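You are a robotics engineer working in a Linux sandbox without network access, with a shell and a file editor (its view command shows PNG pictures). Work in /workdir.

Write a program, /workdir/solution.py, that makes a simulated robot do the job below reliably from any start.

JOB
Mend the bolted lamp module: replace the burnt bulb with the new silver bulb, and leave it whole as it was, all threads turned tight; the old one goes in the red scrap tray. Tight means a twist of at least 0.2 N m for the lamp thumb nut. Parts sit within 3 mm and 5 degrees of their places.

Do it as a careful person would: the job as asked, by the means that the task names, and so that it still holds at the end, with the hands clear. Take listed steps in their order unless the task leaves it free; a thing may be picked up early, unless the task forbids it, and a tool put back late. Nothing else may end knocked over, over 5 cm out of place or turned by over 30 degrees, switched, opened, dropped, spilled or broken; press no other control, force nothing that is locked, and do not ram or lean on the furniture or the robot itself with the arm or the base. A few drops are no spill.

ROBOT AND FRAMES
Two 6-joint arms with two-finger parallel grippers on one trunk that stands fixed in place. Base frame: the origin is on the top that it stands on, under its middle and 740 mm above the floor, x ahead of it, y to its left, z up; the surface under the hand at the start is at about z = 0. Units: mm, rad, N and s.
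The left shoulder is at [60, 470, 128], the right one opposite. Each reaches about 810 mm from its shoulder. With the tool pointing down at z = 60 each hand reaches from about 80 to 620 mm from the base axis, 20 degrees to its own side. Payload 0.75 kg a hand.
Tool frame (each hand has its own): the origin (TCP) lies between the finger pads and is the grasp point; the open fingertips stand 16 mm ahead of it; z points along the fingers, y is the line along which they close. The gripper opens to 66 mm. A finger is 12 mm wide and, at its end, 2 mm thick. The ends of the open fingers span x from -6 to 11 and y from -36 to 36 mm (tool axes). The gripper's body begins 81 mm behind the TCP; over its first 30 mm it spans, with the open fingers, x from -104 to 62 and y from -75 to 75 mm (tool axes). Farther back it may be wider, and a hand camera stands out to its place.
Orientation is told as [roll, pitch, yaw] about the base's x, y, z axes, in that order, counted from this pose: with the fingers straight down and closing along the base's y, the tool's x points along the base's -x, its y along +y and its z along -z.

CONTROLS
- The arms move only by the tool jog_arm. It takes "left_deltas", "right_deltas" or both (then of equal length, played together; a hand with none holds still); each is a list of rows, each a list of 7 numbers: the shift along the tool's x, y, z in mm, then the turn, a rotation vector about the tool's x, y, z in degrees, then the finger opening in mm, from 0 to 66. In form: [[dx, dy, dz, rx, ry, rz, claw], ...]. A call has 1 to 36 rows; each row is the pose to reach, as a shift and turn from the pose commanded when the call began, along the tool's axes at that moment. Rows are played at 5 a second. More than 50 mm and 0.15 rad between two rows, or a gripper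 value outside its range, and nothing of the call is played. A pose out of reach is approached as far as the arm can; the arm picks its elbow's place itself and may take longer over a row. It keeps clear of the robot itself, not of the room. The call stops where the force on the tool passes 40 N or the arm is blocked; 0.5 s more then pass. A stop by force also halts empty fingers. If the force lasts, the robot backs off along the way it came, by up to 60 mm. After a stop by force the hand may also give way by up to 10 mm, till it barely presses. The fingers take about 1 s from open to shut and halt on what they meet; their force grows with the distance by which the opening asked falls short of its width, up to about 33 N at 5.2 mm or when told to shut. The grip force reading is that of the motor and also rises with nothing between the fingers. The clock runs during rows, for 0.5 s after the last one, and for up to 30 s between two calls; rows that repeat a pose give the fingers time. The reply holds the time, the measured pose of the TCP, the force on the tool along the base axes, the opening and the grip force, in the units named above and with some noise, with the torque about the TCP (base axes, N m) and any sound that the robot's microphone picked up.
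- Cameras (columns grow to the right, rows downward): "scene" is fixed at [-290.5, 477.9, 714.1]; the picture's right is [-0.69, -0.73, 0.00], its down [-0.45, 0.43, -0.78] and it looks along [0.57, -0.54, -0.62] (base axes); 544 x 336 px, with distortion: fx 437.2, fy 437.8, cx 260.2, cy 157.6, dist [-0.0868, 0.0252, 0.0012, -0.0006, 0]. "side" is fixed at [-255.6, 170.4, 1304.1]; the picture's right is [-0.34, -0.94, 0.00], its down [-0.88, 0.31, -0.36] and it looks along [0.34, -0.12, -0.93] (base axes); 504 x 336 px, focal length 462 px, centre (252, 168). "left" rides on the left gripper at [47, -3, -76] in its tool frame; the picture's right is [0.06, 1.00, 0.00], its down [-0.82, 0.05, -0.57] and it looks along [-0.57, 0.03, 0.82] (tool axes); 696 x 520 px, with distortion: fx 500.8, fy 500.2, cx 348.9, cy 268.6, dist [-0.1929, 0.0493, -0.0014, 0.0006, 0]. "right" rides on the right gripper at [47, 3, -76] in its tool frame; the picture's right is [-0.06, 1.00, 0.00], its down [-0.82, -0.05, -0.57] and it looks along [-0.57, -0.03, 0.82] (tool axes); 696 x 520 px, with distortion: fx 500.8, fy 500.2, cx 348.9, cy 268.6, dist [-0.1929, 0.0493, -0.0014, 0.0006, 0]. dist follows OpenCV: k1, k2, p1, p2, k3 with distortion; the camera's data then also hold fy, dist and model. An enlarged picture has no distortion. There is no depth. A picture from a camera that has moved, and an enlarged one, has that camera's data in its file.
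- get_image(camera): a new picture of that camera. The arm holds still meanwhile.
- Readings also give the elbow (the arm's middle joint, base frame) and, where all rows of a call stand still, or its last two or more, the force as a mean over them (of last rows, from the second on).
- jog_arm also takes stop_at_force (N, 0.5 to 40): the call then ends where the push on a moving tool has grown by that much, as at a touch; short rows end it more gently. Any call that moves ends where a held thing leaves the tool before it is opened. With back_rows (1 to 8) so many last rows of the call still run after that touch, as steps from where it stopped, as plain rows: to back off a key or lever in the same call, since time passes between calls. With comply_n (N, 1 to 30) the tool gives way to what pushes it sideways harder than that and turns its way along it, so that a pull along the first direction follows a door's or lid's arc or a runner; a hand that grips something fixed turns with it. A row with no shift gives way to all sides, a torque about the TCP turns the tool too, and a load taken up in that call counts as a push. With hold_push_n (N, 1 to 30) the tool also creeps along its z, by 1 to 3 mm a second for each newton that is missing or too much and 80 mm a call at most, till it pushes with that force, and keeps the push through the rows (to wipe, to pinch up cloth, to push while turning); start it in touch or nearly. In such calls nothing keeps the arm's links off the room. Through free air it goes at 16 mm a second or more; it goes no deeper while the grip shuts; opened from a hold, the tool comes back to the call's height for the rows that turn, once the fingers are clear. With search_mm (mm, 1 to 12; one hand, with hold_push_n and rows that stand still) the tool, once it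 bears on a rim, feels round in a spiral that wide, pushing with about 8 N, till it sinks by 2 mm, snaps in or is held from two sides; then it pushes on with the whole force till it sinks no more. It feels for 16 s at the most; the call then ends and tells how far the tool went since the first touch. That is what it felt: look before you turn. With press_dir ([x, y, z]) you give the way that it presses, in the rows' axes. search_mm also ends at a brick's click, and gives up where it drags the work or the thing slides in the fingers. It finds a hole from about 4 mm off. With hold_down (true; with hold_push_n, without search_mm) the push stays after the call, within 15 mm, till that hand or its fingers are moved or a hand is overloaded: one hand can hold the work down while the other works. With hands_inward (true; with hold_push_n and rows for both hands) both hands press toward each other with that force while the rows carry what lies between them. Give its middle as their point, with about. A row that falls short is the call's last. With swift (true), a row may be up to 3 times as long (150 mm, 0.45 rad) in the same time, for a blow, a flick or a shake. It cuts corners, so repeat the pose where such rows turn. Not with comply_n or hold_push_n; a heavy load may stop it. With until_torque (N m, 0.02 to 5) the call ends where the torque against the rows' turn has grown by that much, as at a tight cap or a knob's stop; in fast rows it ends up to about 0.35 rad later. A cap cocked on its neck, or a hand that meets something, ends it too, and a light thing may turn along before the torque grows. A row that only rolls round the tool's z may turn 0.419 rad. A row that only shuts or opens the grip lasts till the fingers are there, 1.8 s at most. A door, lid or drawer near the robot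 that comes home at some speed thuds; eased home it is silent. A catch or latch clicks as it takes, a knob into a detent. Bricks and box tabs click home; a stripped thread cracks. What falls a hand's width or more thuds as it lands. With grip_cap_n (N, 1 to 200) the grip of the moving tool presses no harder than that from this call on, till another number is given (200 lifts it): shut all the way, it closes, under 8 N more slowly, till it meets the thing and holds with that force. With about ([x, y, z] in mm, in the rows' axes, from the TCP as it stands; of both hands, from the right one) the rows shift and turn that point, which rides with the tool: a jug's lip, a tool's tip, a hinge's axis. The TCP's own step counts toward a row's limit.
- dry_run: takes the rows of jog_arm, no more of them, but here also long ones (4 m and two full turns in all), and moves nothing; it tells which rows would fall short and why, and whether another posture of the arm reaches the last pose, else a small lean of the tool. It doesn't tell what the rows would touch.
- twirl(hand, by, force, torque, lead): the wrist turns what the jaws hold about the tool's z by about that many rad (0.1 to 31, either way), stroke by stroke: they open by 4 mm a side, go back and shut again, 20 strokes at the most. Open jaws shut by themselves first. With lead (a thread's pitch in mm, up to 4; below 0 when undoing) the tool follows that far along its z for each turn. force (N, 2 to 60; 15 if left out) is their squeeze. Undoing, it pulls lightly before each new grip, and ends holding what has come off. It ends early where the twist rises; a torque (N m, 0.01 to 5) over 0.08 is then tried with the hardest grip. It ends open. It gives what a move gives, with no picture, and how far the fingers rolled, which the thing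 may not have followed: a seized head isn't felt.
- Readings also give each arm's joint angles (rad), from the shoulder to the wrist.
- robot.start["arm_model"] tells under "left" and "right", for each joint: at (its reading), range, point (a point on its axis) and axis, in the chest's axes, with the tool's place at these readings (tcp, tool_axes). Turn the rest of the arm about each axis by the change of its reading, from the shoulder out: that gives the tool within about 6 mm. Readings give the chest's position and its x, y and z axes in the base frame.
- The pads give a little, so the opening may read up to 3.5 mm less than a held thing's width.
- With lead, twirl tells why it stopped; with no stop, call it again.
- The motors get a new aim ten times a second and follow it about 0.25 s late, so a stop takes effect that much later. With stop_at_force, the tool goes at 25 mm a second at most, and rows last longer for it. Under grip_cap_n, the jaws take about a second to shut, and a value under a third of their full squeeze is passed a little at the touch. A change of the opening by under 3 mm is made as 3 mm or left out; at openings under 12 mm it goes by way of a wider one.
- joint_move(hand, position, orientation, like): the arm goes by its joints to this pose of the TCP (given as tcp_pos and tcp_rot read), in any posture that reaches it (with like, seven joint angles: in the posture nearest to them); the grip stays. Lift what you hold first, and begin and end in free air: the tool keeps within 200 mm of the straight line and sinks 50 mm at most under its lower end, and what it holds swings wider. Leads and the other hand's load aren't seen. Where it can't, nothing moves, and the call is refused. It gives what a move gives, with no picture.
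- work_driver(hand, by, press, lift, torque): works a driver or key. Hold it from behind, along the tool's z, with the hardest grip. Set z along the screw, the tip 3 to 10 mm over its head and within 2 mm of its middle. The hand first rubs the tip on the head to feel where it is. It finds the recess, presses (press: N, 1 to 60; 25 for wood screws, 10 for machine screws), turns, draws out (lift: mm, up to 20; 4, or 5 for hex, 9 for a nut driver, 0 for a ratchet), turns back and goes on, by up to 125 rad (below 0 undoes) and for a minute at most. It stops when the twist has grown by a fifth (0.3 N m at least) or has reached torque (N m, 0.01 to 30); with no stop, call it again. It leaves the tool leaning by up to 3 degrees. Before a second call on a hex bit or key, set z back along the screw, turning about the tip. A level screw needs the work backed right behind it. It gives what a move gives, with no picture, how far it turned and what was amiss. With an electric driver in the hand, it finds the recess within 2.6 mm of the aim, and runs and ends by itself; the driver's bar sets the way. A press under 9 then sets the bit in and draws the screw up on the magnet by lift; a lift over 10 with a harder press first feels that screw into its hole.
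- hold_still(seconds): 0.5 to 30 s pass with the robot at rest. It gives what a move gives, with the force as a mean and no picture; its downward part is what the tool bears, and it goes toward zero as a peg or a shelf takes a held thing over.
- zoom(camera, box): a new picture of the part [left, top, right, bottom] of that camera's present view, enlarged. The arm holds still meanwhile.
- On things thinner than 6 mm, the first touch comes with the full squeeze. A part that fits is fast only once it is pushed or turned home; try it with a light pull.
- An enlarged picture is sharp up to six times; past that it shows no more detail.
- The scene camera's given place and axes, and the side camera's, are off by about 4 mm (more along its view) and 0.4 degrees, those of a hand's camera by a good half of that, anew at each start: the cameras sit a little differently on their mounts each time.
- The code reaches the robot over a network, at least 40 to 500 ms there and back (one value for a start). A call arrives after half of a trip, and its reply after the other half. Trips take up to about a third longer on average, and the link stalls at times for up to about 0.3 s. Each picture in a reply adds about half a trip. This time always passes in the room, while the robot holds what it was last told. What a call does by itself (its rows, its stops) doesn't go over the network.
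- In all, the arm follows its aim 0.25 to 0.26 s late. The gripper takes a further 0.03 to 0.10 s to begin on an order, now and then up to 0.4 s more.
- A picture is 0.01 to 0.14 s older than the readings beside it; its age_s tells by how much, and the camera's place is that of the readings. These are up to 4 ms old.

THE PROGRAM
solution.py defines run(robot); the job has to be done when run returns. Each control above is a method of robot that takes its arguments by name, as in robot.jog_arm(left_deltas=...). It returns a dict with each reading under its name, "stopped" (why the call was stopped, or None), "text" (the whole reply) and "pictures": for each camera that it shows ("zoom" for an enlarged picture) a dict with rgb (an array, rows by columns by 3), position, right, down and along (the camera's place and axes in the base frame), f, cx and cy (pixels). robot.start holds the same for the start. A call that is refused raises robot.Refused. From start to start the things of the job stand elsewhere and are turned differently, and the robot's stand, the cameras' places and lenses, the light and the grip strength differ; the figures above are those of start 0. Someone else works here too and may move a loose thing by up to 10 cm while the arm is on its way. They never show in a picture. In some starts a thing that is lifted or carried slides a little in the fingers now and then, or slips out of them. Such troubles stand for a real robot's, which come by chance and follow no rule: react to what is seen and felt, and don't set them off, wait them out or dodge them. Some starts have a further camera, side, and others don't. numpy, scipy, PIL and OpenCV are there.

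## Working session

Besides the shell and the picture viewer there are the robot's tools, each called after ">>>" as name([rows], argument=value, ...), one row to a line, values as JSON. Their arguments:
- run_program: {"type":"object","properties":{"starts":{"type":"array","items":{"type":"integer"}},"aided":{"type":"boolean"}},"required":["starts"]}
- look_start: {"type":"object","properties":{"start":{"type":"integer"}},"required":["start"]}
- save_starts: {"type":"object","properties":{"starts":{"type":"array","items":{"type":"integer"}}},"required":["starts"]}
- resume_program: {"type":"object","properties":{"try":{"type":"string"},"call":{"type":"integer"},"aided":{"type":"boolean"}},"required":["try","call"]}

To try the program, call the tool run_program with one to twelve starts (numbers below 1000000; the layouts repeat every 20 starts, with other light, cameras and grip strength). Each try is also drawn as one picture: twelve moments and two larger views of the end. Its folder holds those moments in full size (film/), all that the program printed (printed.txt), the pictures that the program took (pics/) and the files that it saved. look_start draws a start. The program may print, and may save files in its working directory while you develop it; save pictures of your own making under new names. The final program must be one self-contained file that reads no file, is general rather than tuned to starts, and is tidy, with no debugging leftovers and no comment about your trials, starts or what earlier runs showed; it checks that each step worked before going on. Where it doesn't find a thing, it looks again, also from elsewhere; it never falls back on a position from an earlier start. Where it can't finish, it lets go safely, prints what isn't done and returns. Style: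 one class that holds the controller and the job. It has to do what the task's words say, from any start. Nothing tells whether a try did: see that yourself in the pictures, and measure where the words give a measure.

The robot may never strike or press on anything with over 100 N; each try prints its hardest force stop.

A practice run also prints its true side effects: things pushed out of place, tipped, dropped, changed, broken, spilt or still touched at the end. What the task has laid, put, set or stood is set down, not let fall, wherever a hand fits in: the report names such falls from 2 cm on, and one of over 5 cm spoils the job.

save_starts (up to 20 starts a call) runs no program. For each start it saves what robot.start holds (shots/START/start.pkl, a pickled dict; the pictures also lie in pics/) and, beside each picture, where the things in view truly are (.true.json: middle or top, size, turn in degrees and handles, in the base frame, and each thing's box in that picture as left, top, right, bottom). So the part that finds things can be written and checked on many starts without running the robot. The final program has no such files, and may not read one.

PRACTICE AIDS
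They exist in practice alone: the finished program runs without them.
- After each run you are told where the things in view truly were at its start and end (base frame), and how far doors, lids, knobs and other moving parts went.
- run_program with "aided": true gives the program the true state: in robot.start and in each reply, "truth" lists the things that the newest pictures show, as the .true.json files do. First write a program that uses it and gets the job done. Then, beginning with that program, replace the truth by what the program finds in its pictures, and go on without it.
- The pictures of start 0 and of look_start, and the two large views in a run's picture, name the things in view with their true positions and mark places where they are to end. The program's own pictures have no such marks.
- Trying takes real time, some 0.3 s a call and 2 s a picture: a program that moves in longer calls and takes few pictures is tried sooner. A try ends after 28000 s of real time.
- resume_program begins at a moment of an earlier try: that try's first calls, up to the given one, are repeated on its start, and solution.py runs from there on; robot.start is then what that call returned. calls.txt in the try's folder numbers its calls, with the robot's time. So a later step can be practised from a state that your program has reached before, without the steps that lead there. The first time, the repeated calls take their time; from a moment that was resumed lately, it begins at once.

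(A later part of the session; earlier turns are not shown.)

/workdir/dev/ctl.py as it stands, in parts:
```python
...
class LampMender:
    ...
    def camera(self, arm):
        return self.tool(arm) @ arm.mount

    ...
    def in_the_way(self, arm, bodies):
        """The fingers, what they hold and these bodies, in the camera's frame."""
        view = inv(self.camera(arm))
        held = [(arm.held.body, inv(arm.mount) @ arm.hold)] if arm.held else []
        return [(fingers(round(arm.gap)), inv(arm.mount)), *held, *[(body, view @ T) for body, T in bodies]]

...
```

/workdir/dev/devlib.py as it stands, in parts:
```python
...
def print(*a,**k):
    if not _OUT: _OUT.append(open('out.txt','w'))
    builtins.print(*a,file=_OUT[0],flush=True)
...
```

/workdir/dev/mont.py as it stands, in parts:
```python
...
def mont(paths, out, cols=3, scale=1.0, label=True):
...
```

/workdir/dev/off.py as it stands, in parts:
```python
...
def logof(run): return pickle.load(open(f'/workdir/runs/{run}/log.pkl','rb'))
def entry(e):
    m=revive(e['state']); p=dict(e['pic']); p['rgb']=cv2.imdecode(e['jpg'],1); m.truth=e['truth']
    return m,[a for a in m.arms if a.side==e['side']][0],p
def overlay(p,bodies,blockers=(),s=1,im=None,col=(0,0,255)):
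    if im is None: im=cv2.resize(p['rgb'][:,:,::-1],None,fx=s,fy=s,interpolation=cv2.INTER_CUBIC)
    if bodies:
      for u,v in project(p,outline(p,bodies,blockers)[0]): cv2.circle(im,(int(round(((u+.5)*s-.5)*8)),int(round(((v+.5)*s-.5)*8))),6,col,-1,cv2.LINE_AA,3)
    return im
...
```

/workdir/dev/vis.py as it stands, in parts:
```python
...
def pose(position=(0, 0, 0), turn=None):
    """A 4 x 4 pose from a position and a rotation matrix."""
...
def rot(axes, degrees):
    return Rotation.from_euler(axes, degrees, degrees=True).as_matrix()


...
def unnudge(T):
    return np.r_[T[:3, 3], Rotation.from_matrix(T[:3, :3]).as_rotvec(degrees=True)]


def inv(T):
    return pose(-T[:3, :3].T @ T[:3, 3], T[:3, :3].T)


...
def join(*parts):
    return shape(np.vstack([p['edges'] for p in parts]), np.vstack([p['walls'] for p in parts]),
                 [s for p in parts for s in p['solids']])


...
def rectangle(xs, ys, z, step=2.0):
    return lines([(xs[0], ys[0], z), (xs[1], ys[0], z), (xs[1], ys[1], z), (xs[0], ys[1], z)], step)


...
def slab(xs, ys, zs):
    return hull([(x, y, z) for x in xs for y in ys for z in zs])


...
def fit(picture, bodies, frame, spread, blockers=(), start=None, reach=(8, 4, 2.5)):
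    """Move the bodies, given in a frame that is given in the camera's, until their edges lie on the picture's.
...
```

```bash
cd /workdir; cat dev/ctl.py | head -480
```

```text
from vis import *
from models import *


def thing(name, body, height, reach, period, width=0, opening=0, grip_height=0, seat=None, entry=None):
    """A loose thing. reach: its radius; period: the turn that leaves it the same (0 if round); width, opening and
    grip_height: how it is gripped; seat: its place in the module; entry: the height at which it meets its guides."""
    return SimpleNamespace(name=name, body=body, height=height, reach=reach, period=period, width=width,
                           opening=opening, grip_height=grip_height, seat=None if seat is None else pose(seat),
                           entry=entry, pose=None)


JOINTS = [0, 1, 3, 4, 5, 6]             # the six of the seven listed joints that move
OPEN, SHUT = 66.0, 0.0
CRUISE = 97.0                           # the height at which things and fingertips clear the module
LOCAL_SPREAD = np.array([0.8, 0.8, 0.8, 0.3, 0.3, 0.3])
CELL = 4.0
TABLE = np.stack(np.meshgrid(np.arange(0, 600, CELL), np.arange(-540, 540, CELL), 0.0, indexing='ij'), -1)[:, :, 0]


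class Trouble(Exception):
    """The job cannot go on."""


class Astray(Exception):
    """A thing is not where it was thought to be."""


def disc(radius):
    return cv2.getStructuringElement(cv2.MORPH_ELLIPSE, (2 * round(radius / CELL) + 1,) * 2)


def count_around(cells, kernel):
    return cv2.filter2D(np.float32(cells), -1, np.float32(kernel), borderType=cv2.BORDER_CONSTANT)


class LampMender:
    def __init__(self, robot):
        self.robot = robot
        self.reading = dict(robot.start)
        self.arms = [self.new_arm(side) for side in ('left', 'right')]
        self.nuts = [thing('thumb nut', NUT, 22, 13, 0, 25.4, 40, 25, (0, y, 67.7), STUD_TOP) for y in STUDS]
        self.shield = thing('heat shield', SHIELD, 15, 59, 180, 52, OPEN, 18, (0, 0, 65), STUD_TOP)
        self.sleeves = [thing('spacer sleeve', SLEEVE, 32, 8, 0, 15, 32, 32, (0, y, 33), STUD_TOP) for y in STUDS]
        self.clamp = thing('bulb clamp', CLAMP, 17, 59, 180, 52, OPEN, 20, (0, 0, 30), STUD_TOP)
        self.old_bulb = thing('burnt bulb', BULB, 58, 35, 90, 17, 36, 55, (0, 0, 24), 30)
        self.new_bulb = thing('new bulb', BULB, 58, 35, 90, 17, 36, 55, (0, 0, 24), 30)
        self.tray = thing('scrap tray', TRAY, 35, 92, 90)
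        self.stack = [self.old_bulb, self.clamp, *self.sleeves, self.shield, *self.nuts]
        self.things = [*self.stack, self.new_bulb, self.tray]
        self.module = None
        self.bare = np.zeros(TABLE.shape[:2], bool)
        self.seen = np.zeros(TABLE.shape[:2], bool)
        self.obstacles = [(ROBOT, pose())]

    # ------------------------------------------------------------ arms and readings

    def new_arm(self, side):
        model, chest = self.reading['arm_model'][side], np.array(self.reading['chest position'])
        axes = np.array(model['axis'])[JOINTS]
        arm = SimpleNamespace(
            side=side, sign=1 if side == 'left' else -1, at=np.degrees(model['at'])[JOINTS],
            limits=np.degrees(model['range'])[JOINTS], pivots=np.array(model['point'])[JOINTS] + chest,
            axes=axes / np.linalg.norm(axes, axis=1)[:, None],
            zero=pose(model['tcp'] + chest, Rotation.from_matrix(np.transpose(model['tool_axes'])).as_matrix()),
            error=np.zeros(15), doubt=np.diag(np.r_[2, 1.5, 2, 2.5, 2.5, 3, 15, 15, 2, LOCAL_SPREAD] ** 2),
            grip=OPEN, q=None, held=None, hold=None, resting=False, placed=False)
        self.read_arm(arm)
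        sag, play = self.give(arm, arm.q)
        arm.aim = self.forward(arm, arm.q + sag + play * (0, 0.8, 0, 0, 0, 0))[0]
        picture = self.reading['pictures'][side]
        arm.mount = inv(self.forward(arm, arm.q)[0]) @ camera_pose(picture)
        match = search(picture, [(fingers(OPEN), pose())], inv(arm.mount),
                       lattice((9, 6, 10, 0, 0, 0), (0.5, 0.5, 1, 1, 1, 1)), (4, 4, 4, 0.25, 0.25, 0.25))
        arm.mount = inv(match.move) @ arm.mount
        return arm

    @staticmethod
    def forward(arm, q):
        """The tool's pose at joint angles q (degrees), and its shift and turn per degree of each joint."""
        turns = Rotation.from_rotvec(arm.axes * (q - arm.at)[:, None], degrees=True).as_matrix()
        T, pivots, axes = np.eye(4), [], []
        for pivot, axis, turn in zip(arm.pivots, arm.axes, turns):
            pivots.append(carry(T, pivot))
            axes.append(T[:3, :3] @ axis)
            T = T @ pose(pivot - turn @ pivot, turn)
        T = T @ arm.zero
        return T, np.vstack([np.radians(np.cross(axes, T[:3, 3] - pivots)).T, np.transpose(axes)])

    def read_arm(self, arm):
        q = np.degrees(self.reading[arm.side + '_joint angles'])[JOINTS]
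        read = pose(self.reading[arm.side + '_tcp_pos'],
                    Rotation.from_euler('xyz', self.reading[arm.side + '_tcp_rot']).as_matrix() @ DOWN)
        T, jacobian = self.forward(arm, q)
        weight = np.array([0.05] * 3 + [0.02] * 3) ** -2
        q = q + np.linalg.solve(jacobian.T * weight @ jacobian + 0.02 ** -2 * np.eye(6),
                                jacobian.T * weight @ difference(T, read))
        if arm.q is not None:
            keep = np.r_[np.ones(9), np.full(6, np.exp(-np.abs(q - arm.q).sum() / 60))]
            arm.error = arm.error * keep
            arm.doubt = arm.doubt * np.outer(keep, keep) + np.diag((1 - keep ** 2) * np.r_[np.zeros(9), LOCAL_SPREAD ** 2])
        arm.q, arm.gap = q, self.reading[arm.side + '_finger_gap']

    def call(self, name, **arguments):
        reply = getattr(self.robot, name)(**arguments)
        if 'time' in reply:
            self.reading.update(reply)
            for arm in self.arms:
                self.read_arm(arm)
        return reply

    def tool(self, arm):
        """Where the tool truly is."""
        return shifted(self.forward(arm, arm.q + arm.error[:6])[0], arm.error[9:] + np.r_[arm.error[6:9], 0, 0, 0])

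    def camera(self, arm):
        return self.tool(arm) @ arm.mount

    def joints_for(self, arm, goal, q):
        """The joint readings, next to q, at which the tool truly is at the goal; None if there are none."""
        goal = shifted(goal, -arm.error[9:] - np.r_[arm.error[6:9], 0, 0, 0])
        for _ in range(30):
            T, jacobian = self.forward(arm, q + arm.error[:6])
            miss = difference(T, goal)
            if np.abs(miss).max() < 0.005:
                return q
            step = np.linalg.solve(jacobian.T @ jacobian + 1e-4 * np.eye(6), jacobian.T @ miss)
            q = q + step * min(1, 25 / np.abs(step).max())
        return None

    def reaches(self, arm, goal):
        """Whether the arm gets to the goal with its elbow still bent and no joint near its end."""
        if np.linalg.norm(goal[:2, 3] - arm.pivots[0, :2]) > 600:
            return False
        q = self.joints_for(arm, goal, np.r_[60, 10, 80, 0, 90, 60 + arm.sign * yaw_of(goal)])
        return q is not None and q[2] > 38 and (q > arm.limits[:, 0] + 3).all() and (q < arm.limits[:, 1] - 3).all()

    def learn_error(self, arm, seen, noise):
        """Kalman step on the joints' offsets, the base's shift and a local remainder, from a seen tool pose."""
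        effect = np.c_[self.forward(arm, arm.q + arm.error[:6])[1], np.eye(6)[:, :3], np.eye(6)]
        gain = arm.doubt @ effect.T @ np.linalg.inv(effect @ arm.doubt @ effect.T + noise)
        before = arm.error
        for _ in range(3):
            arm.error = before + gain @ (difference(self.tool(arm), seen) + effect @ (arm.error - before))
        arm.doubt = arm.doubt - gain @ effect @ arm.doubt + np.diag(np.r_[np.zeros(9), 0.1 * LOCAL_SPREAD ** 2])

    # ------------------------------------------------------------ motion

    def give(self, arm, q):
        """Per joint (degrees): how far gravity holds it off its command, and how far friction does."""
        lever = self.forward(arm, q)[1][2]
        return np.array([0, 0.164, 0.066, 0, 0, 0]) * lever, np.array([0.18, 0.17 + 0.115 * abs(lever[1]), 0.46, 0.2, 0.26, 0.24])

    def play_rows(self, arm, aims, grips, **options):
        """Send the aims (poses as the robot reads them). Returns why the robot stopped, or None."""
        arm.grip, stopped = grips[-1], None
        for k in range(0, len(aims), 36):
            rows = [[*map(float, unnudge(inv(arm.aim) @ aim)), float(grip)]
                    for aim, grip in zip(aims[k:k + 36], grips[k:k + 36])]
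            stopped = self.call('jog_arm', **{arm.side + '_deltas': rows}, **options)['stopped']
            arm.aim = aims[k:k + 36][-1]
            if stopped:
                arm.aim = self.forward(arm, arm.q + self.give(arm, arm.q)[0])[0]
                break
        if arm.held and arm.gap < arm.held.width - 6:
            lost, arm.held = arm.held, None
            lost.pose = self.tool(arm) @ arm.hold
            raise Astray(lost)
        return stopped

    def jaws(self, arm, opening, **options):
        self.play_rows(arm, [arm.aim] * 2, [opening] * 2, **options)

    def glide(self, arm, *goals, speed=130.0, touching=False, **options):
        """Move the tool through the goals in straight lines, leading each joint by its friction and sag."""
        T, path = self.tool(arm), [arm.q]
        for goal in goals:
            way = difference(T, goal)
            count = int(np.ceil(max(np.linalg.norm(way[:3]) / (speed / 5), np.linalg.norm(way[3:]) / 7, len(goals) == 1) - 0.01))
            for share in np.arange(1, count + 1) / max(count, 1):
                path.append(self.joints_for(arm, shifted(T, way * share), path[-1]))
                if path[-1] is None:
                    raise Trouble('a pose is out of reach')
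            T = goal
        if len(path) == 1:
            return None
        steps = np.diff(path, axis=0)
        heading = np.clip(steps * len(steps) / 0.03, -1, 1)
        gives = [self.give(arm, q) for q in path]
        commands = [q + sag + play * h for q, (sag, play), h in zip(path, gives, np.vstack([heading[:1], heading]))]
        commands += [commands[-1]] * 2 + [path[-1] + gives[-1][0]]
        stopped = self.play_rows(arm, [self.forward(arm, q)[0] for q in commands], [arm.grip] * len(commands), **options)
        if not touching and not stopped:
            moved = (np.abs(arm.q - path[max(0, len(path) - 4)]) > 0.1) & (np.abs(heading[-1]) == 1)
            arm.aim = self.forward(arm, commands[-1] - 0.4 * (path[-1] - arm.q) * moved)[0]
        return stopped

    def settle(self, arm, goal, tolerance=1.0, tries=4):
        """Go to a goal close by, again and again till the readings say that the tool is there."""
        for _ in range(tries):
            miss = difference(self.tool(arm), goal)
            if np.hypot(*miss[:2]) < tolerance and abs(miss[2]) < 1.2 and np.abs(miss[3:]).max() < 1.0:
                return True
            if self.glide(arm, goal, speed=50):
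                raise Trouble('the hand met something')
        return False

    def travel(self, arm, goal):
        """Go to the goal up, across and down, once the other arm is out of the way."""
        for other in self.arms:
            if other is not arm:
                self.rest(other)
        self.cross(arm, goal)
        arm.resting = False

    def cross(self, arm, goal):
        height = CRUISE + (arm.held.grip_height if arm.held else 20)
        start, end = (raised(T, max(0, height - T[2, 3])) for T in (self.tool(arm), goal))
        middle = upright((start[:3, 3] + end[:3, 3]) / 2, (yaw_of(start) + yaw_of(end)) / 2)
        across = [middle, end] if abs(yaw_of(start) - yaw_of(end)) > 150 else [end]
        if self.glide(arm, start, *across, goal):
            raise Trouble('the arm was stopped on its way')

    def rest(self, arm):
        if not arm.resting:
            self.cross(arm, upright((230, 380 * arm.sign, 250)))
            arm.resting = True

    # ------------------------------------------------------------ seeing

    def scenery(self, without=()):
        """The module and all the things whose places are known, as bodies in the base frame."""
        held = [arm.held for arm in self.arms]
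        return [(BASE, self.module)] * (self.module is not None) + [
            (t.body, t.pose) for t in self.things if t.pose is not None and not any(t is u for u in (*without, *held))]

    def in_the_way(self, arm, bodies):
        """The fingers, what they hold and these bodies, in the camera's frame."""
        view = inv(self.camera(arm))
        held = [(arm.held.body, inv(arm.mount) @ arm.hold)] if arm.held else []
        return [(fingers(round(arm.gap)), inv(arm.mount)), *held, *[(body, view @ T) for body, T in bodies]]

    def look(self, arm):
        """A new picture, from which the pose of a held part and that of the tool are corrected."""
        picture = self.call('get_image', camera=arm.side)['pictures'][arm.side]
        if arm.held:
            self.see_hold(arm, picture)
        if self.module is not None:
            self.see_module(arm, picture)
        return picture

    def see_module(self, arm, picture):
        """Correct the knowledge of the tool's pose by the module's edges. Returns whether they were seen."""
        frame = inv(self.camera(arm)) @ self.module
        if arm.placed:
            bodies, blockers = [(BASE, pose())], self.in_the_way(arm, self.scenery()[1:])
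            match = search(picture, bodies, frame, lattice((4, 4, 0, 0, 0, 0), (1, 1, 1, 1, 1, 1)), (3, 3, 3, 1, 1, 1), blockers, tries=2)
        else:
            bodies = [(BASE, pose())] + [(part.body, part.seat) for part in self.stack]
            match = search(picture, bodies, frame, lattice((70, 70, 0, 0, 0, 10), (3.5, 3.5, 1, 1, 1, 2.5)),
                           (40, 40, 20, 5, 5, 5), self.in_the_way(arm, []), slack=4, tries=6)
        if match.score < 0.42 or match.count < 90:
            return False
        tool, axes = self.tool(arm), self.module[:3, :3].T
        lever = np.radians(np.cross(np.eye(3), self.module[:3, 3] - tool[:3, 3])).T
        effect = np.block([[axes, axes @ lever], [np.zeros((3, 3)), axes]])
        noise = np.linalg.inv(effect.T @ match.information @ effect / 9 + 1e-4 * np.eye(6)) + np.diag([0.1] * 3 + [0.04] * 3) ** 2
        self.learn_error(arm, self.module @ inv(match.move) @ inv(self.module) @ tool, noise)
        arm.placed = True
        return True

    def see_hold(self, arm, picture):
        """Correct the knowledge of how the part sits in the fingers."""
        part, blockers = arm.held, [(fingers(round(arm.gap)), inv(arm.mount))]
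        frame = inv(arm.mount) @ pose((3, 0, 8))
        bodies = [(part.body, pose((-3, 0, -8)) @ arm.hold)]
        twist = 2.0 if part.body is BULB else 0.3
        match = search(picture, bodies, frame, lattice((2, 0, 2, 0, 0, 0), (0.5, 1, 1, 1, 1, 1)), (1.5, 1, 1.5, 0.3, 0.7, twist), blockers, tries=2)
        wide = search(picture, bodies, frame, lattice((9, 0, 12, 0, 24, 0), (0.6, 1, 1.2, 1, 3, 1)), (6, 1, 6, 0.5, 12, 3 * twist), blockers, tries=4)
        if wide.score > match.score + 0.04:
            match = wide
        if match.score > 0.3:
            arm.hold = pose((3, 0, 8)) @ match.move @ bodies[0][1]

    def locate(self, arm, picture, part, span, spread=None):
        """Correct a thing's pose, known within span mm, from a picture. Returns whether it was seen there."""
        turn = 0 if not part.period else part.period / 2 if span > 20 else span / 2
        moves = lattice((span, span, 0, 0, 0, turn), (span / 12 + 0.3,) * 2 + (1, 1, 1, 120 / part.reach))
        match = search(picture, [(part.body, pose())], inv(self.camera(arm)) @ part.pose, moves,
                       spread or (span, span, 1.2, 0.4, 0.4, turn), self.in_the_way(arm, self.scenery([part])), tries=3)
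        if match.score < 0.4 or match.count < 30:
            return False
        part.pose = part.pose @ match.move
        return True

    # ------------------------------------------------------------ the table

    def table_cells(self, arm, picture, bodies):
        """Which cells of the table the picture shows beside these bodies, and which of them look like bare table."""
        points = carry(inv(self.camera(arm)), TABLE.reshape(-1, 3))
        pixels = project(picture, points)
        seen = ((pixels > 3) & (pixels < np.array(picture['rgb'].shape[1::-1]) - 4)).all(1) & (np.hypot(*points.T[:2]) < points[:, 2])
        seen[seen] = ~hidden(points[seen], self.in_the_way(arm, bodies + self.obstacles[:1]), 3.0)
        colour = cv2.remap(np.log(cv2.blur(np.float32(picture['rgb']), (5, 5)) + 8), np.float32(pixels.reshape(*TABLE.shape[:2], 2)), None, cv2.INTER_LINEAR)
        seen = seen.reshape(TABLE.shape[:2])
        near = seen & (TABLE[..., 0] < 270)
        if near.sum() < 200:
            return seen & False, seen & False
        off = colour - np.median(colour[near], axis=0)
        light = off.mean(2)
        return seen, seen & (np.linalg.norm(off - light[..., None], axis=2) < 0.07) & (light > -0.6)

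    def blobs(self, seen, bare, reach):
        """The places where something about that large stands amid bare table, the clearest first."""
        inner, outer = disc(reach + 6), disc(reach + 36)
        marks = seen & ~bare
        filled, ring = count_around(marks, inner), count_around(seen, outer) - count_around(seen, inner)
        stray = (count_around(marks, outer) - filled) / np.maximum(ring, 1)
        merit = (filled / inner.sum() - stray) * (stray < 0.5) * (ring > 0.3 * (outer.sum() - inner.sum()))
        peaks = (merit > 0.1) & (merit >= cv2.dilate(merit, disc(reach + 10)))
        return TABLE[peaks][np.argsort(-merit[peaks])][:5]

    def spot(self, arm, picture, bodies, reach, period, others):
        """The best match for upright bodies among what a picture shows on the table: (score, pose)."""
        view, blockers, best = inv(self.camera(arm)), self.in_the_way(arm, others), (0.0, None)
        span = 24 + 0.3 * reach
        for place in self.blobs(*self.table_cells(arm, picture, others), reach):
            for yaw in range(0, max(period, 1), 90):
                frame = pose(place, rot('z', yaw))
                moves = lattice((span, span, 0, 0, 0, 45 * bool(period)), (2.5, 2.5, 1, 1, 1, min(11, 250 / reach)))
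                match = search(picture, bodies, view @ frame, moves, (60, 60, 3, 1, 1, 90) if arm.placed else (60, 60, 20, 5, 5, 90), blockers, tries=3)
                if match.count > 0.15 * sum(len(body['edges']) for body, _ in bodies) and match.score > best[0]:
                    best = match.score, frame @ match.move
        return best

    def lookouts(self, arm, x=200):
        views = [upright((x, y * arm.sign, 250), 0, 24) for y in (20, 170, 310)]
        return [view for view in views if self.reaches(arm, view)]

    def find_module(self):
        whole = [(BASE, pose())] + [(part.body, part.seat) for part in self.stack]
        for x in (200, 260, 160):
            for arm in self.arms:
                for view in self.lookouts(arm, x):
                    self.travel(arm, view)
                    score, found = self.spot(arm, self.look(arm), whole, 90, 360, [])
                    if score > 0.45:
                        self.module = pose(found[:3, 3] * (1, 1, 0), rot('z', yaw_of(found)))
                        for part in self.stack:
                            part.pose = self.module @ part.seat
                        return arm
        raise Trouble('the module was not found')

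    def take_bearings(self, arm):
        """Learn the arm's errors from several views of the module."""
        middle, seen = self.module[:3, 3], 0
        for height, side, yaw, pitch in ((230, 30, 0, 18), (200, 60, -40, 10), (170, 0, 35, 5), (230, 80, 0, 0), (200, 120, -60, 0)):
            for back in (0, 40, 80, 120):
                turn = yaw * arm.sign if back < 40 else -60 * arm.sign
                view = upright((max(middle[0] - 20, 130), middle[1] + (side + back) * arm.sign, height), turn, pitch if back < 80 else 0)
                if self.reaches(arm, view):
                    self.travel(arm, view)
                    seen += self.see_module(arm, self.call('get_image', camera=arm.side)['pictures'][arm.side])
                    break
            if seen == 3:
                return
        if not seen:
            raise Trouble(f'the {arm.side} hand cannot make out the module')

    def survey(self, arm, wanted, x=200):
        """Map the bare table on the arm's side, and look there for the wanted things."""
        for view in self.lookouts(arm, x):
            self.travel(arm, view)
            picture = self.look(arm)
            seen, bare = self.table_cells(arm, picture, [])
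            self.seen |= seen
            self.bare |= bare
            for part in wanted:
                score, found = self.spot(arm, picture, [(part.body, pose())], part.reach, part.period, self.scenery([part]))
                if score > max(0.42, part.score):
                    part.score, part.pose = score, pose(found[:3, 3] * (1, 1, 0), rot('z', yaw_of(found)))

    def mark_obstacles(self):
        """Whatever is large and no part of the job counts as a tall obstacle."""
        strange = self.seen & ~self.bare & (distance(TABLE.reshape(-1, 3), self.scenery() + self.obstacles[:1]).reshape(self.bare.shape) > 25)
        count, labels = cv2.connectedComponents(cv2.morphologyEx(np.uint8(strange), cv2.MORPH_OPEN, disc(25)))
        self.obstacles[1:] = [(hull(np.vstack([TABLE[labels == k], TABLE[labels == k] + (0, 0, 300)])), pose()) for k in range(1, count)]

    # ------------------------------------------------------------ planning

    def crowding(self, tool, part):
        """How badly the open hand at this pose crowds the things round the part."""
        points = carry(tool, hand_points(part.opening))
        return sum((np.maximum(margin - distance(points, bodies), 0) ** 2).sum()
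                   for margin, bodies in ((8, self.scenery([part])), (10, self.obstacles)))

    def best_pose(self, arm, part, tools):
        """Of these tool poses, the one that the arm reaches and that crowds least, or None."""
        height = CRUISE + part.grip_height
        for tool in sorted(tools, key=lambda T: self.crowding(T, part) + 0.3 * abs(yaw_of(T) + 15 * arm.sign)):
            if abs(yaw_of(tool)) < 125 and self.reaches(arm, tool) and self.reaches(arm, raised(tool, height - tool[2, 3])):
                return tool
        return None

    def grasp_for(self, arm, part, place):
        """The tool pose for gripping the part when it stands at that place, or None."""
        yaws = yaw_of(place) + np.array([-270, -90, 90, 270]) if part.period == 180 else range(-90, 91, 15)
        return self.best_pose(arm, part, [upright(place[:3, 3] + (0, 0, part.grip_height), yaw) for yaw in yaws])

    def free_place(self, part, arms):
        """A place on the bare table, close to the module, at which all these arms can grip the part."""
        cells = TABLE.reshape(-1, 3) + (0, 0, 2)
        clear = distance(cells, self.scenery([part]) + self.obstacles).reshape(self.bare.shape)
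        clear = np.minimum(clear, CELL * cv2.distanceTransform(np.uint8(self.bare), cv2.DIST_L2, 5) + 12)
        if part.period == 180:
            clear = cv2.erode(np.float32(clear), np.ones((1, 15), np.uint8))
        places = TABLE[::3, ::3][(clear[::3, ::3] > 28 + min(part.reach, 26)) & (TABLE[::3, ::3, 0] > 105)]
        shoulders = np.array([arm.pivots[0, :2] for arm in arms])
        stretch = np.linalg.norm(places[:, None, :2] - shoulders, axis=2).max(1)
        cost = np.linalg.norm(places - self.module[:3, 3], axis=1) + np.maximum(stretch - 470, 0)
        places = [pose(place) for place in places[np.argsort(cost)][np.sort(cost) < np.inf] if np.linalg.norm(place[:2] - shoulders, axis=1).max() < 560]
        for allowed in (1, 300):
            for place in places[:150]:
                grasps = [self.grasp_for(arm, part, place) for arm in arms]
                if all(grasp is not None and self.crowding(grasp, part) < allowed for grasp in grasps):
                    return place
        raise Trouble(f'there is no free place for the {part.name}')

    def arms_for(self, part, *places):
        """The arms that can grip the part at all these places: the one at work first, if it is not far stretched."""
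        def effort(arm):
            return max(np.linalg.norm(place[:2, 3] - arm.pivots[0, :2]) for place in places) + 50 * arm.resting
        return sorted((arm for arm in self.arms if all(self.grasp_for(arm, part, place) is not None for place in places)), key=effort)

    # ------------------------------------------------------------ picking and placing

    def view_for(self, tool, height):
        """The pose from which the camera has a clear view of what lies under the tool pose."""
        return raised(tool, height - tool[2, 3]) @ pose((15, 0, 0))

    def reach_round(self, arm, part):
        """Bring the open fingers round the part, by what the camera shows of it."""
        grasp = self.grasp_for(arm, part, part.pose)
        arm.grip = part.opening
        view = self.view_for(grasp, max(CRUISE + 25, grasp[2, 3] + 45))
        self.travel(arm, view if self.reaches(arm, view) else view @ pose((-15, 0, 0)))
        if not self.locate(arm, self.look(arm), part, 14):
            raise Astray(part)

        def goal():
            yaw = yaw_of(grasp)
            if part.period == 180:
                yaw += (yaw_of(part.pose) - yaw) % 180 - 90
            return upright(part.pose[:3, 3] + (0, 0, part.grip_height), yaw)
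        if self.glide(arm, raised(goal(), 30), goal(), speed=70):
            raise Trouble(f'the hand met something at the {part.name}')
        if not self.locate(arm, self.look(arm), part, 4):
            raise Astray(part)
        self.settle(arm, goal())

    def squeeze(self, arm, part):
        self.jaws(arm, SHUT)
        if not part.width - 5 < arm.gap < part.width + 3:
            self.jaws(arm, part.opening)
            raise Astray(part)
        arm.held, arm.hold = part, inv(self.tool(arm)) @ part.pose
        if part.period == 180:
            arm.hold = pose(turn=rot('z', 90 - yaw_of(arm.hold) % 180)) @ arm.hold
        arm.hold = shifted(arm.hold, (0, -carry(arm.hold, (0, 0, part.grip_height - 8))[1], 0))

    def lift(self, arm):
        """Draw the held part straight up, clear of the module, and see how it sits in the fingers."""
        tool = self.tool(arm)
        self.glide(arm, raised(tool, CRUISE - (tool @ arm.hold)[2, 3]), speed=45, touching=True)
        self.look(arm)

    def pick(self, arm, part):
        self.reach_round(arm, part)
        if part.body is NUT and part.pose[2, 3] > 40:
            self.unscrew(arm, part)
```

```bash
cd /workdir; cat dev/ctl.py | tail -n +481; cat dev/devlib.py dev/e11.py dev/off.py dev/t1.py dev/build.sh
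```

```text
        else:
            self.squeeze(arm, part)
        self.lift(arm)

    def landing(self, arm, place):
        """The place, turned in one of the ways that leave the held part the same, so that the hand has room."""
        part = arm.held
        turns = range(0, 360, part.period or 15)
        tools = [spun(place, turn) @ inv(arm.hold) for turn in turns]
        tool = self.best_pose(arm, part, tools)
        if tool is None:
            raise Trouble(f'the place for the {part.name} is out of reach')
        return tool @ arm.hold

    def release(self, arm):
        part, arm.held = arm.held, None
        part.pose = self.tool(arm) @ arm.hold
        self.jaws(arm, part.opening)
        tool = self.tool(arm)
        self.glide(arm, raised(tool, max(35, min(70, CRUISE + 20 - tool[2, 3]))), speed=70)

    def set_down(self, arm, place):
        """Stand the held part on the table or in the tray."""
        part, place = arm.held, self.landing(arm, place)
        self.travel(arm, raised(place, 12) @ inv(arm.hold))
        self.look(arm)
        self.glide(arm, raised(place, -1) @ inv(arm.hold), speed=20, touching=True)
        self.release(arm)
        part.pose = pose((*part.pose[:2, 3], place[2, 3]), rot('z', yaw_of(part.pose)))
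        if not self.locate(arm, self.look(arm), part, 8):
            raise Astray(part)

    def insert(self, arm):
        """Lower the held part over its studs or into its pocket, till it rests."""
        part = arm.held
        seat = self.landing(arm, self.module @ part.seat)

        def at(height):
            return raised(seat, height - seat[2, 3]) @ inv(arm.hold)

        def foot():
            return (self.tool(arm) @ arm.hold)[2, 3]
        for attempt in range(8):
            self.travel(arm, at(CRUISE + 6))
            self.look(arm)
            self.glide(arm, at(STUD_TOP + 6), at(part.entry + 2.5), speed=40)
            self.look(arm)
            self.settle(arm, at(part.entry + 2), 0.45, 6)
            self.glide(arm, at(part.entry - 4.5), speed=12, touching=True)
            if foot() < part.entry - 2.2:
                rest = 74 if part.body is NUT else seat[2, 3]
                self.glide(arm, at(rest - 1), speed=25, touching=True)
                self.look(arm)
                if foot() < rest + 2:
                    return
            self.lift(arm)
        raise Trouble(f'the {part.name} does not go into its place')

    # ------------------------------------------------------------ threads

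    def roll(self, arm, *moves, **options):
        """Turn the wrist alone: each move is (degrees clockwise, opening, degrees a row)."""
        aims, grips, aim = [], [], arm.aim
        for degrees, opening, step in moves:
            count = max(1, int(np.ceil(abs(degrees) / step)))
            aims += [spun(aim, degrees * (k + 1) / count) for k in range(count)]
            grips += [opening] * count
            aim = aims[-1]
        return self.play_rows(arm, aims, grips, **options)

    def stroke_ends(self, arm, nut):
        """The lowest and highest yaw between which the hand can swing round the nut."""
        free = [yaw for yaw in range(-120, 121, 10) if self.reaches(arm, upright(nut.pose[:3, 3] + (0, 0, nut.grip_height), yaw))]
        low = max(min(free), min(-90, max(free) - 180))
        return low, min(max(free), low + 180)

    def comes_up(self, arm):
        """Pull lightly. If the nut holds, give the pull up again."""
        aim, tool = arm.aim, self.tool(arm)
        self.glide(arm, raised(tool, 7), speed=35, touching=True)
        if self.tool(arm)[2, 3] - tool[2, 3] > 4:
            return True
        self.play_rows(arm, [aim], [arm.grip])
        return False

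    def unscrew(self, arm, nut):
        low, high = self.stroke_ends(arm, nut)
        self.roll(arm, (yaw_of(self.tool(arm)) - low, nut.opening, 23))
        for stroke in range(40):
            self.settle(arm, upright(nut.pose[:3, 3] + (0, 0, nut.grip_height), low), 1.2, 2)
            self.roll(arm, (0, SHUT, 1), (low - high, SHUT, 23))
            if arm.gap < nut.width - 6:
                raise Astray(nut)
            nut.pose = raised(nut.pose, (high - low) / 360 * (nut.pose[2, 3] < 74))
            hold = inv(self.tool(arm)) @ nut.pose
            if nut.pose[2, 3] > 72 and self.comes_up(arm):
                arm.held, arm.hold = nut, shifted(hold, (0, -hold[1, 3], 0))
                return
            self.roll(arm, (0, nut.opening, 1), (high - low, nut.opening, 23))
        raise Trouble('a thumb nut does not come off')

    # ------------------------------------------------------------ the job

    def prepare(self):
        first = self.find_module()
        for part in (self.new_bulb, self.tray):
            part.score = 0.0
        for arm in sorted(self.arms, key=lambda arm: arm is not first):
            self.take_bearings(arm)
            self.survey(arm, [self.tray, self.new_bulb])
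        self.mark_obstacles()

    def put_aside(self, part):
        arm = self.arms_for(part, part.pose)[0]
        place = self.free_place(part, [arm])
        self.pick(arm, part)
        self.set_down(arm, place)

    def fetch(self, part, place):
        """Pick the part up with an arm that reaches the place, passing it on by way of the table if need be."""
        if not self.arms_for(part, part.pose, place):
            arm = self.arms_for(part, part.pose)[0]
            relay = self.free_place(part, self.arms)
            self.pick(arm, part)
            self.set_down(arm, relay)
        arm = self.arms_for(part, part.pose, place)[0]
        self.pick(arm, part)
        return arm

    def scrap(self, part):
        arm = self.fetch(part, raised(self.tray.pose, 4))
        self.set_down(arm, raised(self.tray.pose, 4))

    def install(self, part):
        arm = self.fetch(part, self.module @ part.seat)
        self.insert(arm)
        if part.body is NUT:
            return arm
        self.release(arm)
        if not self.locate(arm, self.look(arm), part, 4):
            raise Astray(part)
import pickle, time as _time
np.set_printoptions(precision=2, suppress=True, linewidth=200)
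M=LampMender
import builtins,traceback
_OUT=[]
def print(*a,**k):
    if not _OUT: _OUT.append(open('out.txt','w'))
    builtins.print(*a,file=_OUT[0],flush=True)
LOG=[]
def wrap(name,after=None,before=None):
    f=getattr(M,name)
    def g(self,*a,**k):
        s=before(self,*a,**k) if before else None
        r=f(self,*a,**k)
        if after: after(self,r,s,*a,**k)
        return r
    setattr(M,name,g)
def true_of(m,part):
    key={'thumb nut':'thumb nut','new bulb':'new silver','scrap tray':'scrap tray'}.get(part.name,part.name)
    ts=[t for t in getattr(m,'truth',[]) if key in t['name'] and 'centre' in t]
    if not ts: return ''
    P=part.pose if all(a.held is not part for a in m.arms) else [m.tool(a)@a.hold for a in m.arms if a.held is part][0]
    c=carry(P,(0,0,(part.height-2*(part.body is BULB))/2)); t=min(ts,key=lambda t:np.linalg.norm(t['centre']-c))
    return f"mine {c.round(1)} yaw {yaw_of(P):.0f} lean {lean_of(P):.1f} true {t['centre']} {t['yaw']} {t['tilt']}"
def _call(m,r,s,name,**k):
    m.ncalls=getattr(m,'ncalls',0)+1
    if name=='get_image':
        m.truth=r.get('truth',[]); m.npic=getattr(m,'npic',-1)+1
        arm=[a for a in m.arms if a.side==k['camera']]
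        if arm:
            a=arm[0]; p=r['pictures'][k['camera']]
            LOG.append(dict(call=m.ncalls,pic={q:v for q,v in p.items() if q in('f','fy','cx','cy','dist')},jpg=cv2.imencode('.png',p['rgb'])[1],side=a.side,state=state(m),truth=m.truth))
    if r.get('stopped'): print(f'   !! call {m.ncalls} stopped:',r['stopped'])
    for l in r.get('text','').split('\n'):
        if 'sound' in l or 'microphone' in l or 'heard' in l: print(f'   !! call {m.ncalls}',l)
BODIES=dict(NUT=NUT,SHIELD=SHIELD,SLEEVE=SLEEVE,CLAMP=CLAMP,BULB=BULB,TRAY=TRAY,BASE=BASE,ROBOT=ROBOT)
class P(pickle.Pickler):
    def persistent_id(self,o):
        for k,v in BODIES.items():
            if o is v: return k
class U(pickle.Unpickler):
    def persistent_load(self,k): return BODIES[k]
def state(m):
    import io
    st={k:v for k,v in m.__dict__.items() if k!='robot'}; st['reading']={k:v for k,v in m.reading.items() if k not in('pictures',)}
    b=io.BytesIO(); P(b).dump(st); return b.getvalue()
def revive(b,robot=None):
    import io
    m=M.__new__(M); m.__dict__.update(U(io.BytesIO(b)).load()); m.robot=robot; return m
def ck(m,name):
    open(f'ck_{m.ncalls}.pkl','wb').write(state(m)); print('== checkpoint',name,'call',m.ncalls,'t',m.reading['time'])
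def resume(robot,run,call): return revive(open(f'/workdir/runs/{run}/ck_{call}.pkl','rb').read(),robot)
def save_log(): pickle.dump(LOG,open('log.pkl','wb'))
wrap('call',_call)
LAST=[]
_search=search
def search(*a,**k):
    r=_search(*a,**k); LAST.append(r); del LAST[:-4]; return r
fm=lambda r: f'{r.score:.2f}/{r.count}'
wrap('see_module',lambda m,r,s,arm,p: print(f'  [{len(LOG)-1}] module {fm(LAST[-1])}',difference(s,m.tool(arm)) if r else 'no'),lambda m,arm,p:m.tool(arm))
wrap('see_hold',lambda m,r,s,arm,p: print(f'  [{len(LOG)-1}] hold {fm(LAST[-2])} wide {fm(LAST[-1])}',difference(s,arm.hold),true_of(m,arm.held)),lambda m,arm,p:arm.hold)
wrap('locate',lambda m,r,s,arm,p,part,*a,**k: print(f'  [{len(LOG)-1}] locate {part.name} {r} {fm(LAST[-1])}',difference(s,part.pose),true_of(m,part)),lambda m,arm,p,part,*a,**k:part.pose)
wrap('spot',lambda m,r,s,arm,p,bodies,reach,*a: print(f'  [{len(LOG)-1}] spot r{reach} {r[0]:.2f}',None if r[1] is None else unnudge(r[1]),f'{_time.process_time()-s:.1f}s'),lambda *a:_time.process_time())
wrap('settle',lambda m,r,s,arm,goal,*a: print(f'  settle {m.ncalls-s}',difference(m.tool(arm),goal)) if a and a[0]<1 else None,lambda m,*a:m.ncalls)
wrap('glide',lambda m,r,s,arm,*g,**k: print('  touch',difference(m.tool(arm),g[-1]),m.reading[arm.side+'_contact_force']) if k.get('touching') else None)
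for _n in ('put_aside','scrap','install'):
    wrap(_n,None,lambda m,part,_n=_n: ck(m,_n+' '+part.name))
wrap('pick',None,lambda m,arm,part: print(' pick',arm.side,part.name,part.pose[:3,3]))
wrap('set_down',None,lambda m,arm,place: print(' set_down',place[:3,3]))
wrap('insert',None,lambda m,arm: ck(m,'insert'))
def guarded(f):
    def run(robot):
        try: f(robot)
        except Exception as e:
            print(traceback.format_exc()); builtins.print('EXC',type(e).__name__,str(e)[:100] if not isinstance(e,Astray) else e.args[0].name)
        finally: save_log()
    return run
@guarded
def run(robot):
    m=LampMender(robot)
    m.prepare()
    print('module',unnudge(m.module))
    for p in (m.new_bulb,m.tray): print(p.name,p.pose is not None and unnudge(p.pose),p.score)
    for a in m.arms: print(a.error)
    ck(m,'prepared')
# offline access to a run's log with the present code
import sys,os,pickle; sys.path.insert(0,'/workdir/dev')
src=''.join(l for f in('vis','models','ctl','devlib') for l in open(f'/workdir/dev/{f}.py') if not l.startswith(('from vis','from models','from ctl')))
exec(compile(src,'sol','exec'),globals())
_OUT.append(sys.stdout)
from mont import mont
def logof(run): return pickle.load(open(f'/workdir/runs/{run}/log.pkl','rb'))
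def entry(e):
    m=revive(e['state']); p=dict(e['pic']); p['rgb']=cv2.imdecode(e['jpg'],1); m.truth=e['truth']
    return m,[a for a in m.arms if a.side==e['side']][0],p
def overlay(p,bodies,blockers=(),s=1,im=None,col=(0,0,255)):
    if im is None: im=cv2.resize(p['rgb'][:,:,::-1],None,fx=s,fy=s,interpolation=cv2.INTER_CUBIC)
    if bodies:
      for u,v in project(p,outline(p,bodies,blockers)[0]): cv2.circle(im,(int(round(((u+.5)*s-.5)*8)),int(round(((v+.5)*s-.5)*8))),6,col,-1,cv2.LINE_AA,3)
    return im
def belief(m,arm,p,s=1):
    b=m.in_the_way(arm,m.scenery()); return overlay(p,b[1:],b[:1],s)
from off import *
L=logof(sys.argv[1]); ims=[]
for i in map(int,sys.argv[2:]):
    m,a,p=entry(L[min(i+1,len(L)-1)]); m0,a0,p=entry(L[i]); a0.error=[x for x in m.arms if x.side==a0.side][0].error
    for t,u in zip(m0.things,m.things): t.pose=u.pose
    im=belief(m0,a0,p)
    seen,bare=m0.table_cells(a0,p,[])
    px=project(p,carry(inv(m0.camera(a0)),TABLE[seen&~bare]))
    for u,v in px: cv2.circle(im,(int(u),int(v)),1,(0,255,255),-1)
    ims.append(im)
mont(ims,'/workdir/view/m.png',3,1)
#!/bin/bash
cd /workdir; cat dev/vis.py dev/models.py dev/ctl.py "$@" | grep -v -E '^from (vis|models|ctl) import' > solution.py; python3 -m py_compile solution.py
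```

```bash
cd /workdir; cat runs/014*/out.txt; ls runs/014*/ runs/014*/pics; cat dev/mont.py; cat shots/0/pics/000_scene.true.json | head -80
```

```text
  [0] spot r90 0.76 [ 252.64   58.32   -1.36    2.16    3.11 -176.19] 9.2s
  [1] module 0.76/1369 [ 0.13 10.23  3.34 -1.9   1.39  0.24]
  [2] module 0.62/494 [-0.62 -0.25  0.13  0.49  0.53  0.06]
  [3] module 0.58/320 [ 2.28  0.18  0.31  0.36 -0.3  -0.17]
  [4] module 0.57/408 [-0.57 -0.36 -0.54 -0.23  0.13  0.06]
  [4] spot r92 0.41 [458.95 216.44   5.23  -0.49  -0.66   4.41] 1.0s
  [4] spot r35 0.84 [185.01 214.04  -0.37  -0.07   0.11 -46.41] 1.1s
  [5] module 0.63/73 no
  [5] spot r92 0.40 [456.41 297.3    3.6    0.03  -0.26   4.86] 1.1s
  [5] spot r35 0.72 [187.77 213.77   0.86  -0.68  -0.1   43.83] 1.0s
  [6] module 0.64/1806 [ 3.58 12.88 -0.04  2.27  0.88  5.16]
  [7] module 0.62/423 [-0.01  0.27  0.77 -0.36 -0.05  0.08]
  [8] module 0.61/452 [-1.31 -0.2  -0.29 -0.14  0.19  0.03]
  [9] module 0.63/348 [ 0.16 -0.89 -0.08 -0.48 -0.32  0.08]
  [9] spot r92 0.36 [477.85  15.58   2.84  -0.48  -1.31   4.28] 1.0s
  [9] spot r35 0.67 [185.08 215.83  -1.56   0.2    0.08  43.77] 0.8s
  [10] module 0.54/69 no
  [10] spot r92 0.50 [ 288.35 -228.87    2.27   -0.54    2.47    3.61] 1.0s
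  [10] spot r35 0.44 [458.84 -29.45   0.36   0.07  -0.19   6.29] 0.9s
  [11] module 0.00/0 no
  [11] spot r92 0.56 [ 285.8  -228.69    2.26    0.96    2.25    3.91] 4.9s
  [11] spot r35 0.17 [ 150.77 -422.35   -0.21    0.41    1.02   47.98] 0.3s
module [ 252.64   58.32   -0.     -0.     -0.   -176.2 ]
new bulb [185.01 214.04  -0.     0.     0.   -46.41] 0.8413949881006619
scrap tray [ 285.8  -228.69    0.      0.      0.      3.89] 0.557511308735584
[ -3.54  -0.68   0.63   1.78   0.2   -3.33 -15.98  -1.26  -0.41   0.    -0.01  -0.01  -0.01   0.01   0.  ]
[ 2.25  0.08 -0.17  1.6  -1.38 -2.69 23.32 -0.74 -0.32  0.01 -0.01  0.   -0.01 -0.01  0.  ]
== checkpoint prepared call 26 t 63.6
runs/014_start0/:
calls.txt
ck_26.pkl
film
film.png
log.pkl
out.txt
pics
printed.txt
solution.py

runs/014_start0/pics:
000_left.json
000_left.png
000_right.json
000_right.png
000_scene.json
000_scene.png
000_side.json
000_side.png
004_left.json
004_left.png
007_left.json
007_left.png
009_left.json
009_left.png
012_left.json
012_left.png
014_left.json
014_left.png
017_left.json
017_left.png
021_right.json
021_right.png
023_right.json
023_right.png
026_right.json
026_right.png
028_right.json
028_right.png
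031_right.json
031_right.png
033_right.json
033_right.png
import sys, cv2, numpy as np
def mont(paths, out, cols=3, scale=1.0, label=True):
    ims=[cv2.imread(p) if isinstance(p,str) else p for p in paths]
    ims=[cv2.resize(i,None,fx=scale,fy=scale,interpolation=cv2.INTER_AREA if scale<1 else cv2.INTER_CUBIC) for i in ims]
    h=max(i.shape[0] for i in ims); w=max(i.shape[1] for i in ims)
    o=[]
    for p,i in zip(paths,ims):
        i=cv2.copyMakeBorder(i,0,h-i.shape[0],0,w-i.shape[1],cv2.BORDER_CONSTANT)
        if label and isinstance(p,str): cv2.putText(i,p.split('/')[-1][:-4],(4,16),0,0.5,(0,255,255),1)
        o.append(i)
    while len(o)%cols: o.append(np.zeros_like(o[0]))
    cv2.imwrite(out,np.vstack([np.hstack(o[k:k+cols]) for k in range(0,len(o),cols)]))
if __name__=='__main__':
    mont(sys.argv[4:],sys.argv[1],int(sys.argv[2]),float(sys.argv[3]))
{"time_s": 0.0, "things": [{"name": "new silver bulb", "centre": [193.0, 210.0, 28.0], "size": [50.0, 50.0, 56.0], "yaw": -50.0, "tilt": 0, "foot_top_z": [0.0, 56.0], "box": [177, 250, 207, 283]}, {"name": "bulb clamp", "centre": [250.0, 50.0, 39.0], "size": [106.0, 52.0, 17.0], "yaw": -90.0, "tilt": 0, "foot_top_z": [30.0, 47.0], "box": [208, 194, 259, 225]}, {"name": "heat shield", "centre": [250.0, 50.0, 72.0], "size": [106.0, 52.0, 15.0], "yaw": -90.0, "tilt": 0, "foot_top_z": [65.0, 80.0], "box": [207, 178, 259, 214]}, {"name": "spacer sleeve", "centre": [250.0, 92.0, 49.0], "size": [15.0, 15.0, 32.0], "yaw": -90.0, "tilt": 0, "foot_top_z": [33.0, 65.0], "box": [215, 208, 222, 218]}, {"name": "spacer sleeve", "centre": [250.0, 8.0, 49.0], "size": [15.0, 15.0, 32.0], "yaw": -90.0, "tilt": 0, "foot_top_z": [33.0, 65.0]}, {"name": "lamp thumb nut", "centre": [250.0, 92.0, 79.0], "size": [26.0, 26.0, 22.0], "yaw":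 -90.0, "tilt": 0, "foot_top_z": [68.0, 90.0], "box": [212, 192, 224, 206]}, {"name": "lamp thumb nut", "centre": [250.0, 8.0, 79.0], "size": [26.0, 26.0, 22.0], "yaw": -90.0, "tilt": 0, "foot_top_z": [68.0, 90.0], "box": [242, 174, 254, 187]}, {"name": "burnt bulb", "centre": [250.0, 50.0, 52.0], "size": [50.0, 50.0, 56.0], "yaw": -90.0, "tilt": 0, "foot_top_z": [24.0, 80.0], "box": [227, 187, 250, 219]}, {"name": "red scrap tray", "top": [270.0, -240.0, 4.0], "size": [120.0, 120.0], "yaw": -90.0}, {"name": "lamp module leaflet", "centre": [522.0, 135.0, 133.0], "size": [420.0, 193.0, 265.0], "yaw": -89.0, "tilt": 0, "foot_top_z": [0.0, 265.0], "box": [11, 45, 227, 241]}, {"name": "red scrap tray", "centre": [270.0, -240.0, 18.0], "size": [130.0, 130.0, 35.0], "yaw": -90.0, "tilt": 0, "foot_top_z": [0.0, 35.0], "box": [278, 126, 349, 180]}]}
```

```bash
cd /workdir/dev; cat > t2.py <<'E'
from off import *
L=logof('014_start0'); ims=[]
for i in (10,11):
    m,a,p=entry(L[i])
    ims.append(cv2.resize(p['rgb'][:,:,::-1],None,fx=1.3,fy=1.3,interpolation=cv2.INTER_CUBIC))
mont(ims,'/workdir/view/m.png',2,1)
E
python3 t2.py
```

```text
(no output)
```

View /workdir/view/m.png

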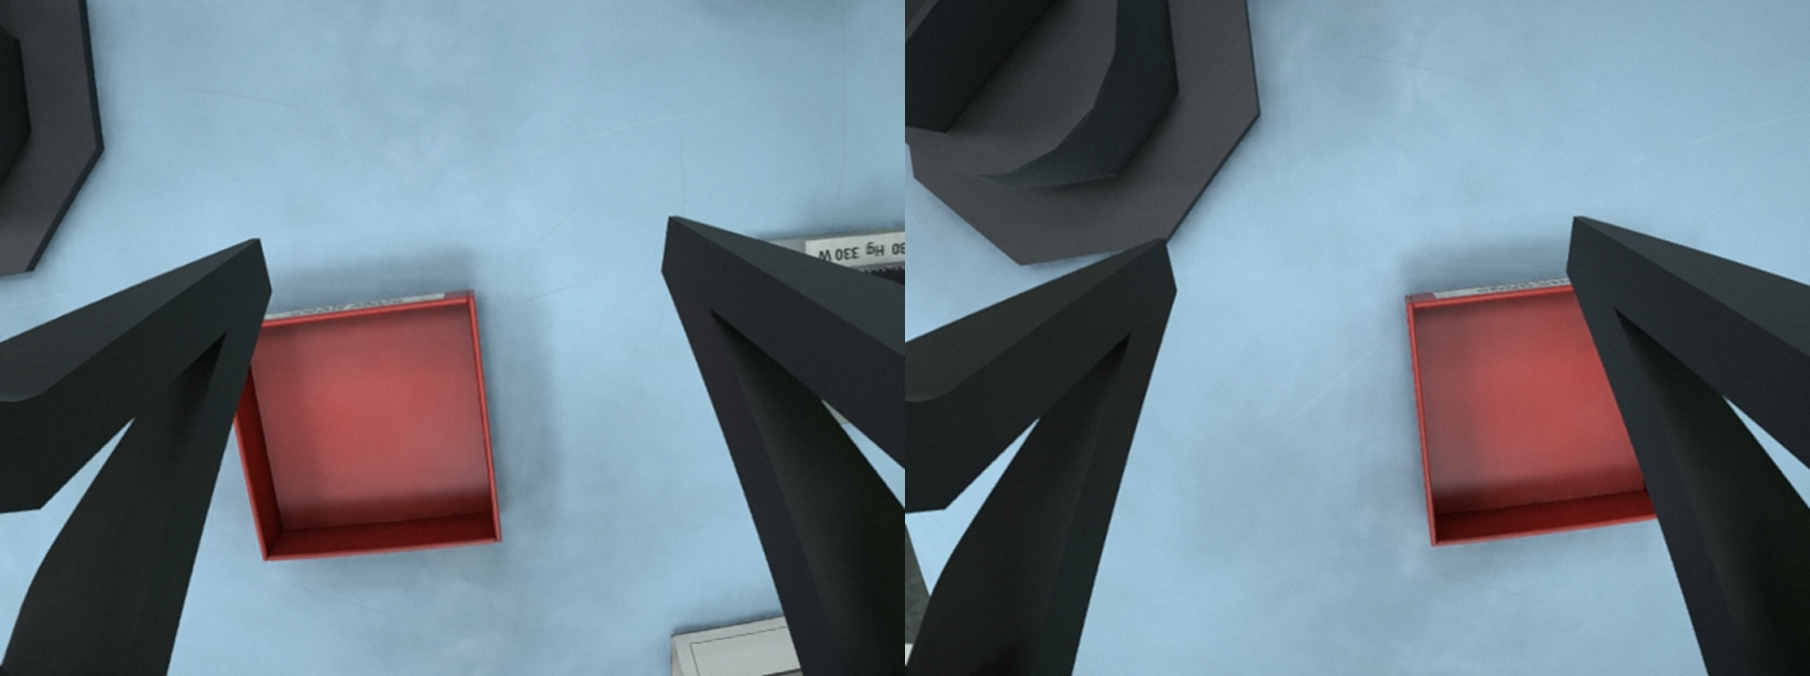

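```bash
cd /workdir/dev; cat > t2.py <<'E'
from off import *
L=logof('014_start0'); ims=[]
def tray(o,i,h,fo,fi):
    return join(rectangle((-fo, fo), (-fo, fo), 0, 4), rectangle((-fi, fi), (-fi, fi), 4, 4),
            rectangle((-o, o), (-o, o), h, 4), rectangle((-i, i), (-i, i), h, 4), slab((-fo, fo), (-fo, fo), (0, 4)),
            *[slab(*spans, (0, h)) for side in ((-min(o,fo), -max(i,fi)), (max(i,fi), min(o,fo))) for spans in ((side, (-min(o,fo), min(o,fo))), ((-min(o,fo), min(o,fo)), side))])
E=[entry(L[i]) for i in (10,11)]
def sc(x,show=False):
    s=[]
    for m,a,p in E:
        fr=inv(m.camera(a))@pose((287,-228.7,0),rot('z',3.8))
        B=tray(*x)
        r=fit(p,[(B,pose())],fr,(10,10,3,1,1,5),m.in_the_way(a,[]))
        s.append(r.score)
        if show:
            print(unnudge(r.move),r.score)
            ims.append(overlay(p,[(B,fr@r.move)],m.in_the_way(a,[]),3)[600:1350,:][:, 500:1250] if len(ims)==0 else overlay(p,[(B,fr@r.move)],m.in_the_way(a,[]),3)[600:1350,1100:1850])
    return np.mean(s)
x=np.array([65,60,35,64,60.])
for it in range(3):
    for k in range(5):
        c=[(sc(x+np.eye(5)[k]*d),d) for d in (-2,-1,-.5,0,.5,1,2) if (x+np.eye(5)[k]*d)[[1,4]].max()<(x+np.eye(5)[k]*d)[[0,3]].min()-.4]
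        x[k]+=max(c)[1]
    print(x,sc(x))
sc(x,True)
mont(ims,'/workdir/view/m.png',2,1)
E
python3 t2.py
```

```text
[63.  61.  35.5 63.  60.5] 0.7483889628194874
[63.5 61.  35.  63.  60.5] 0.8084582301197336
[63.5 61.  35.  63.  60.5] 0.8084582301197336
[-1.26  1.22  5.3   0.12  0.24 -0.07] 0.8002262333540758
[-3.57 -1.89  4.52  0.41 -0.17  0.03] 0.8166902268853913
```

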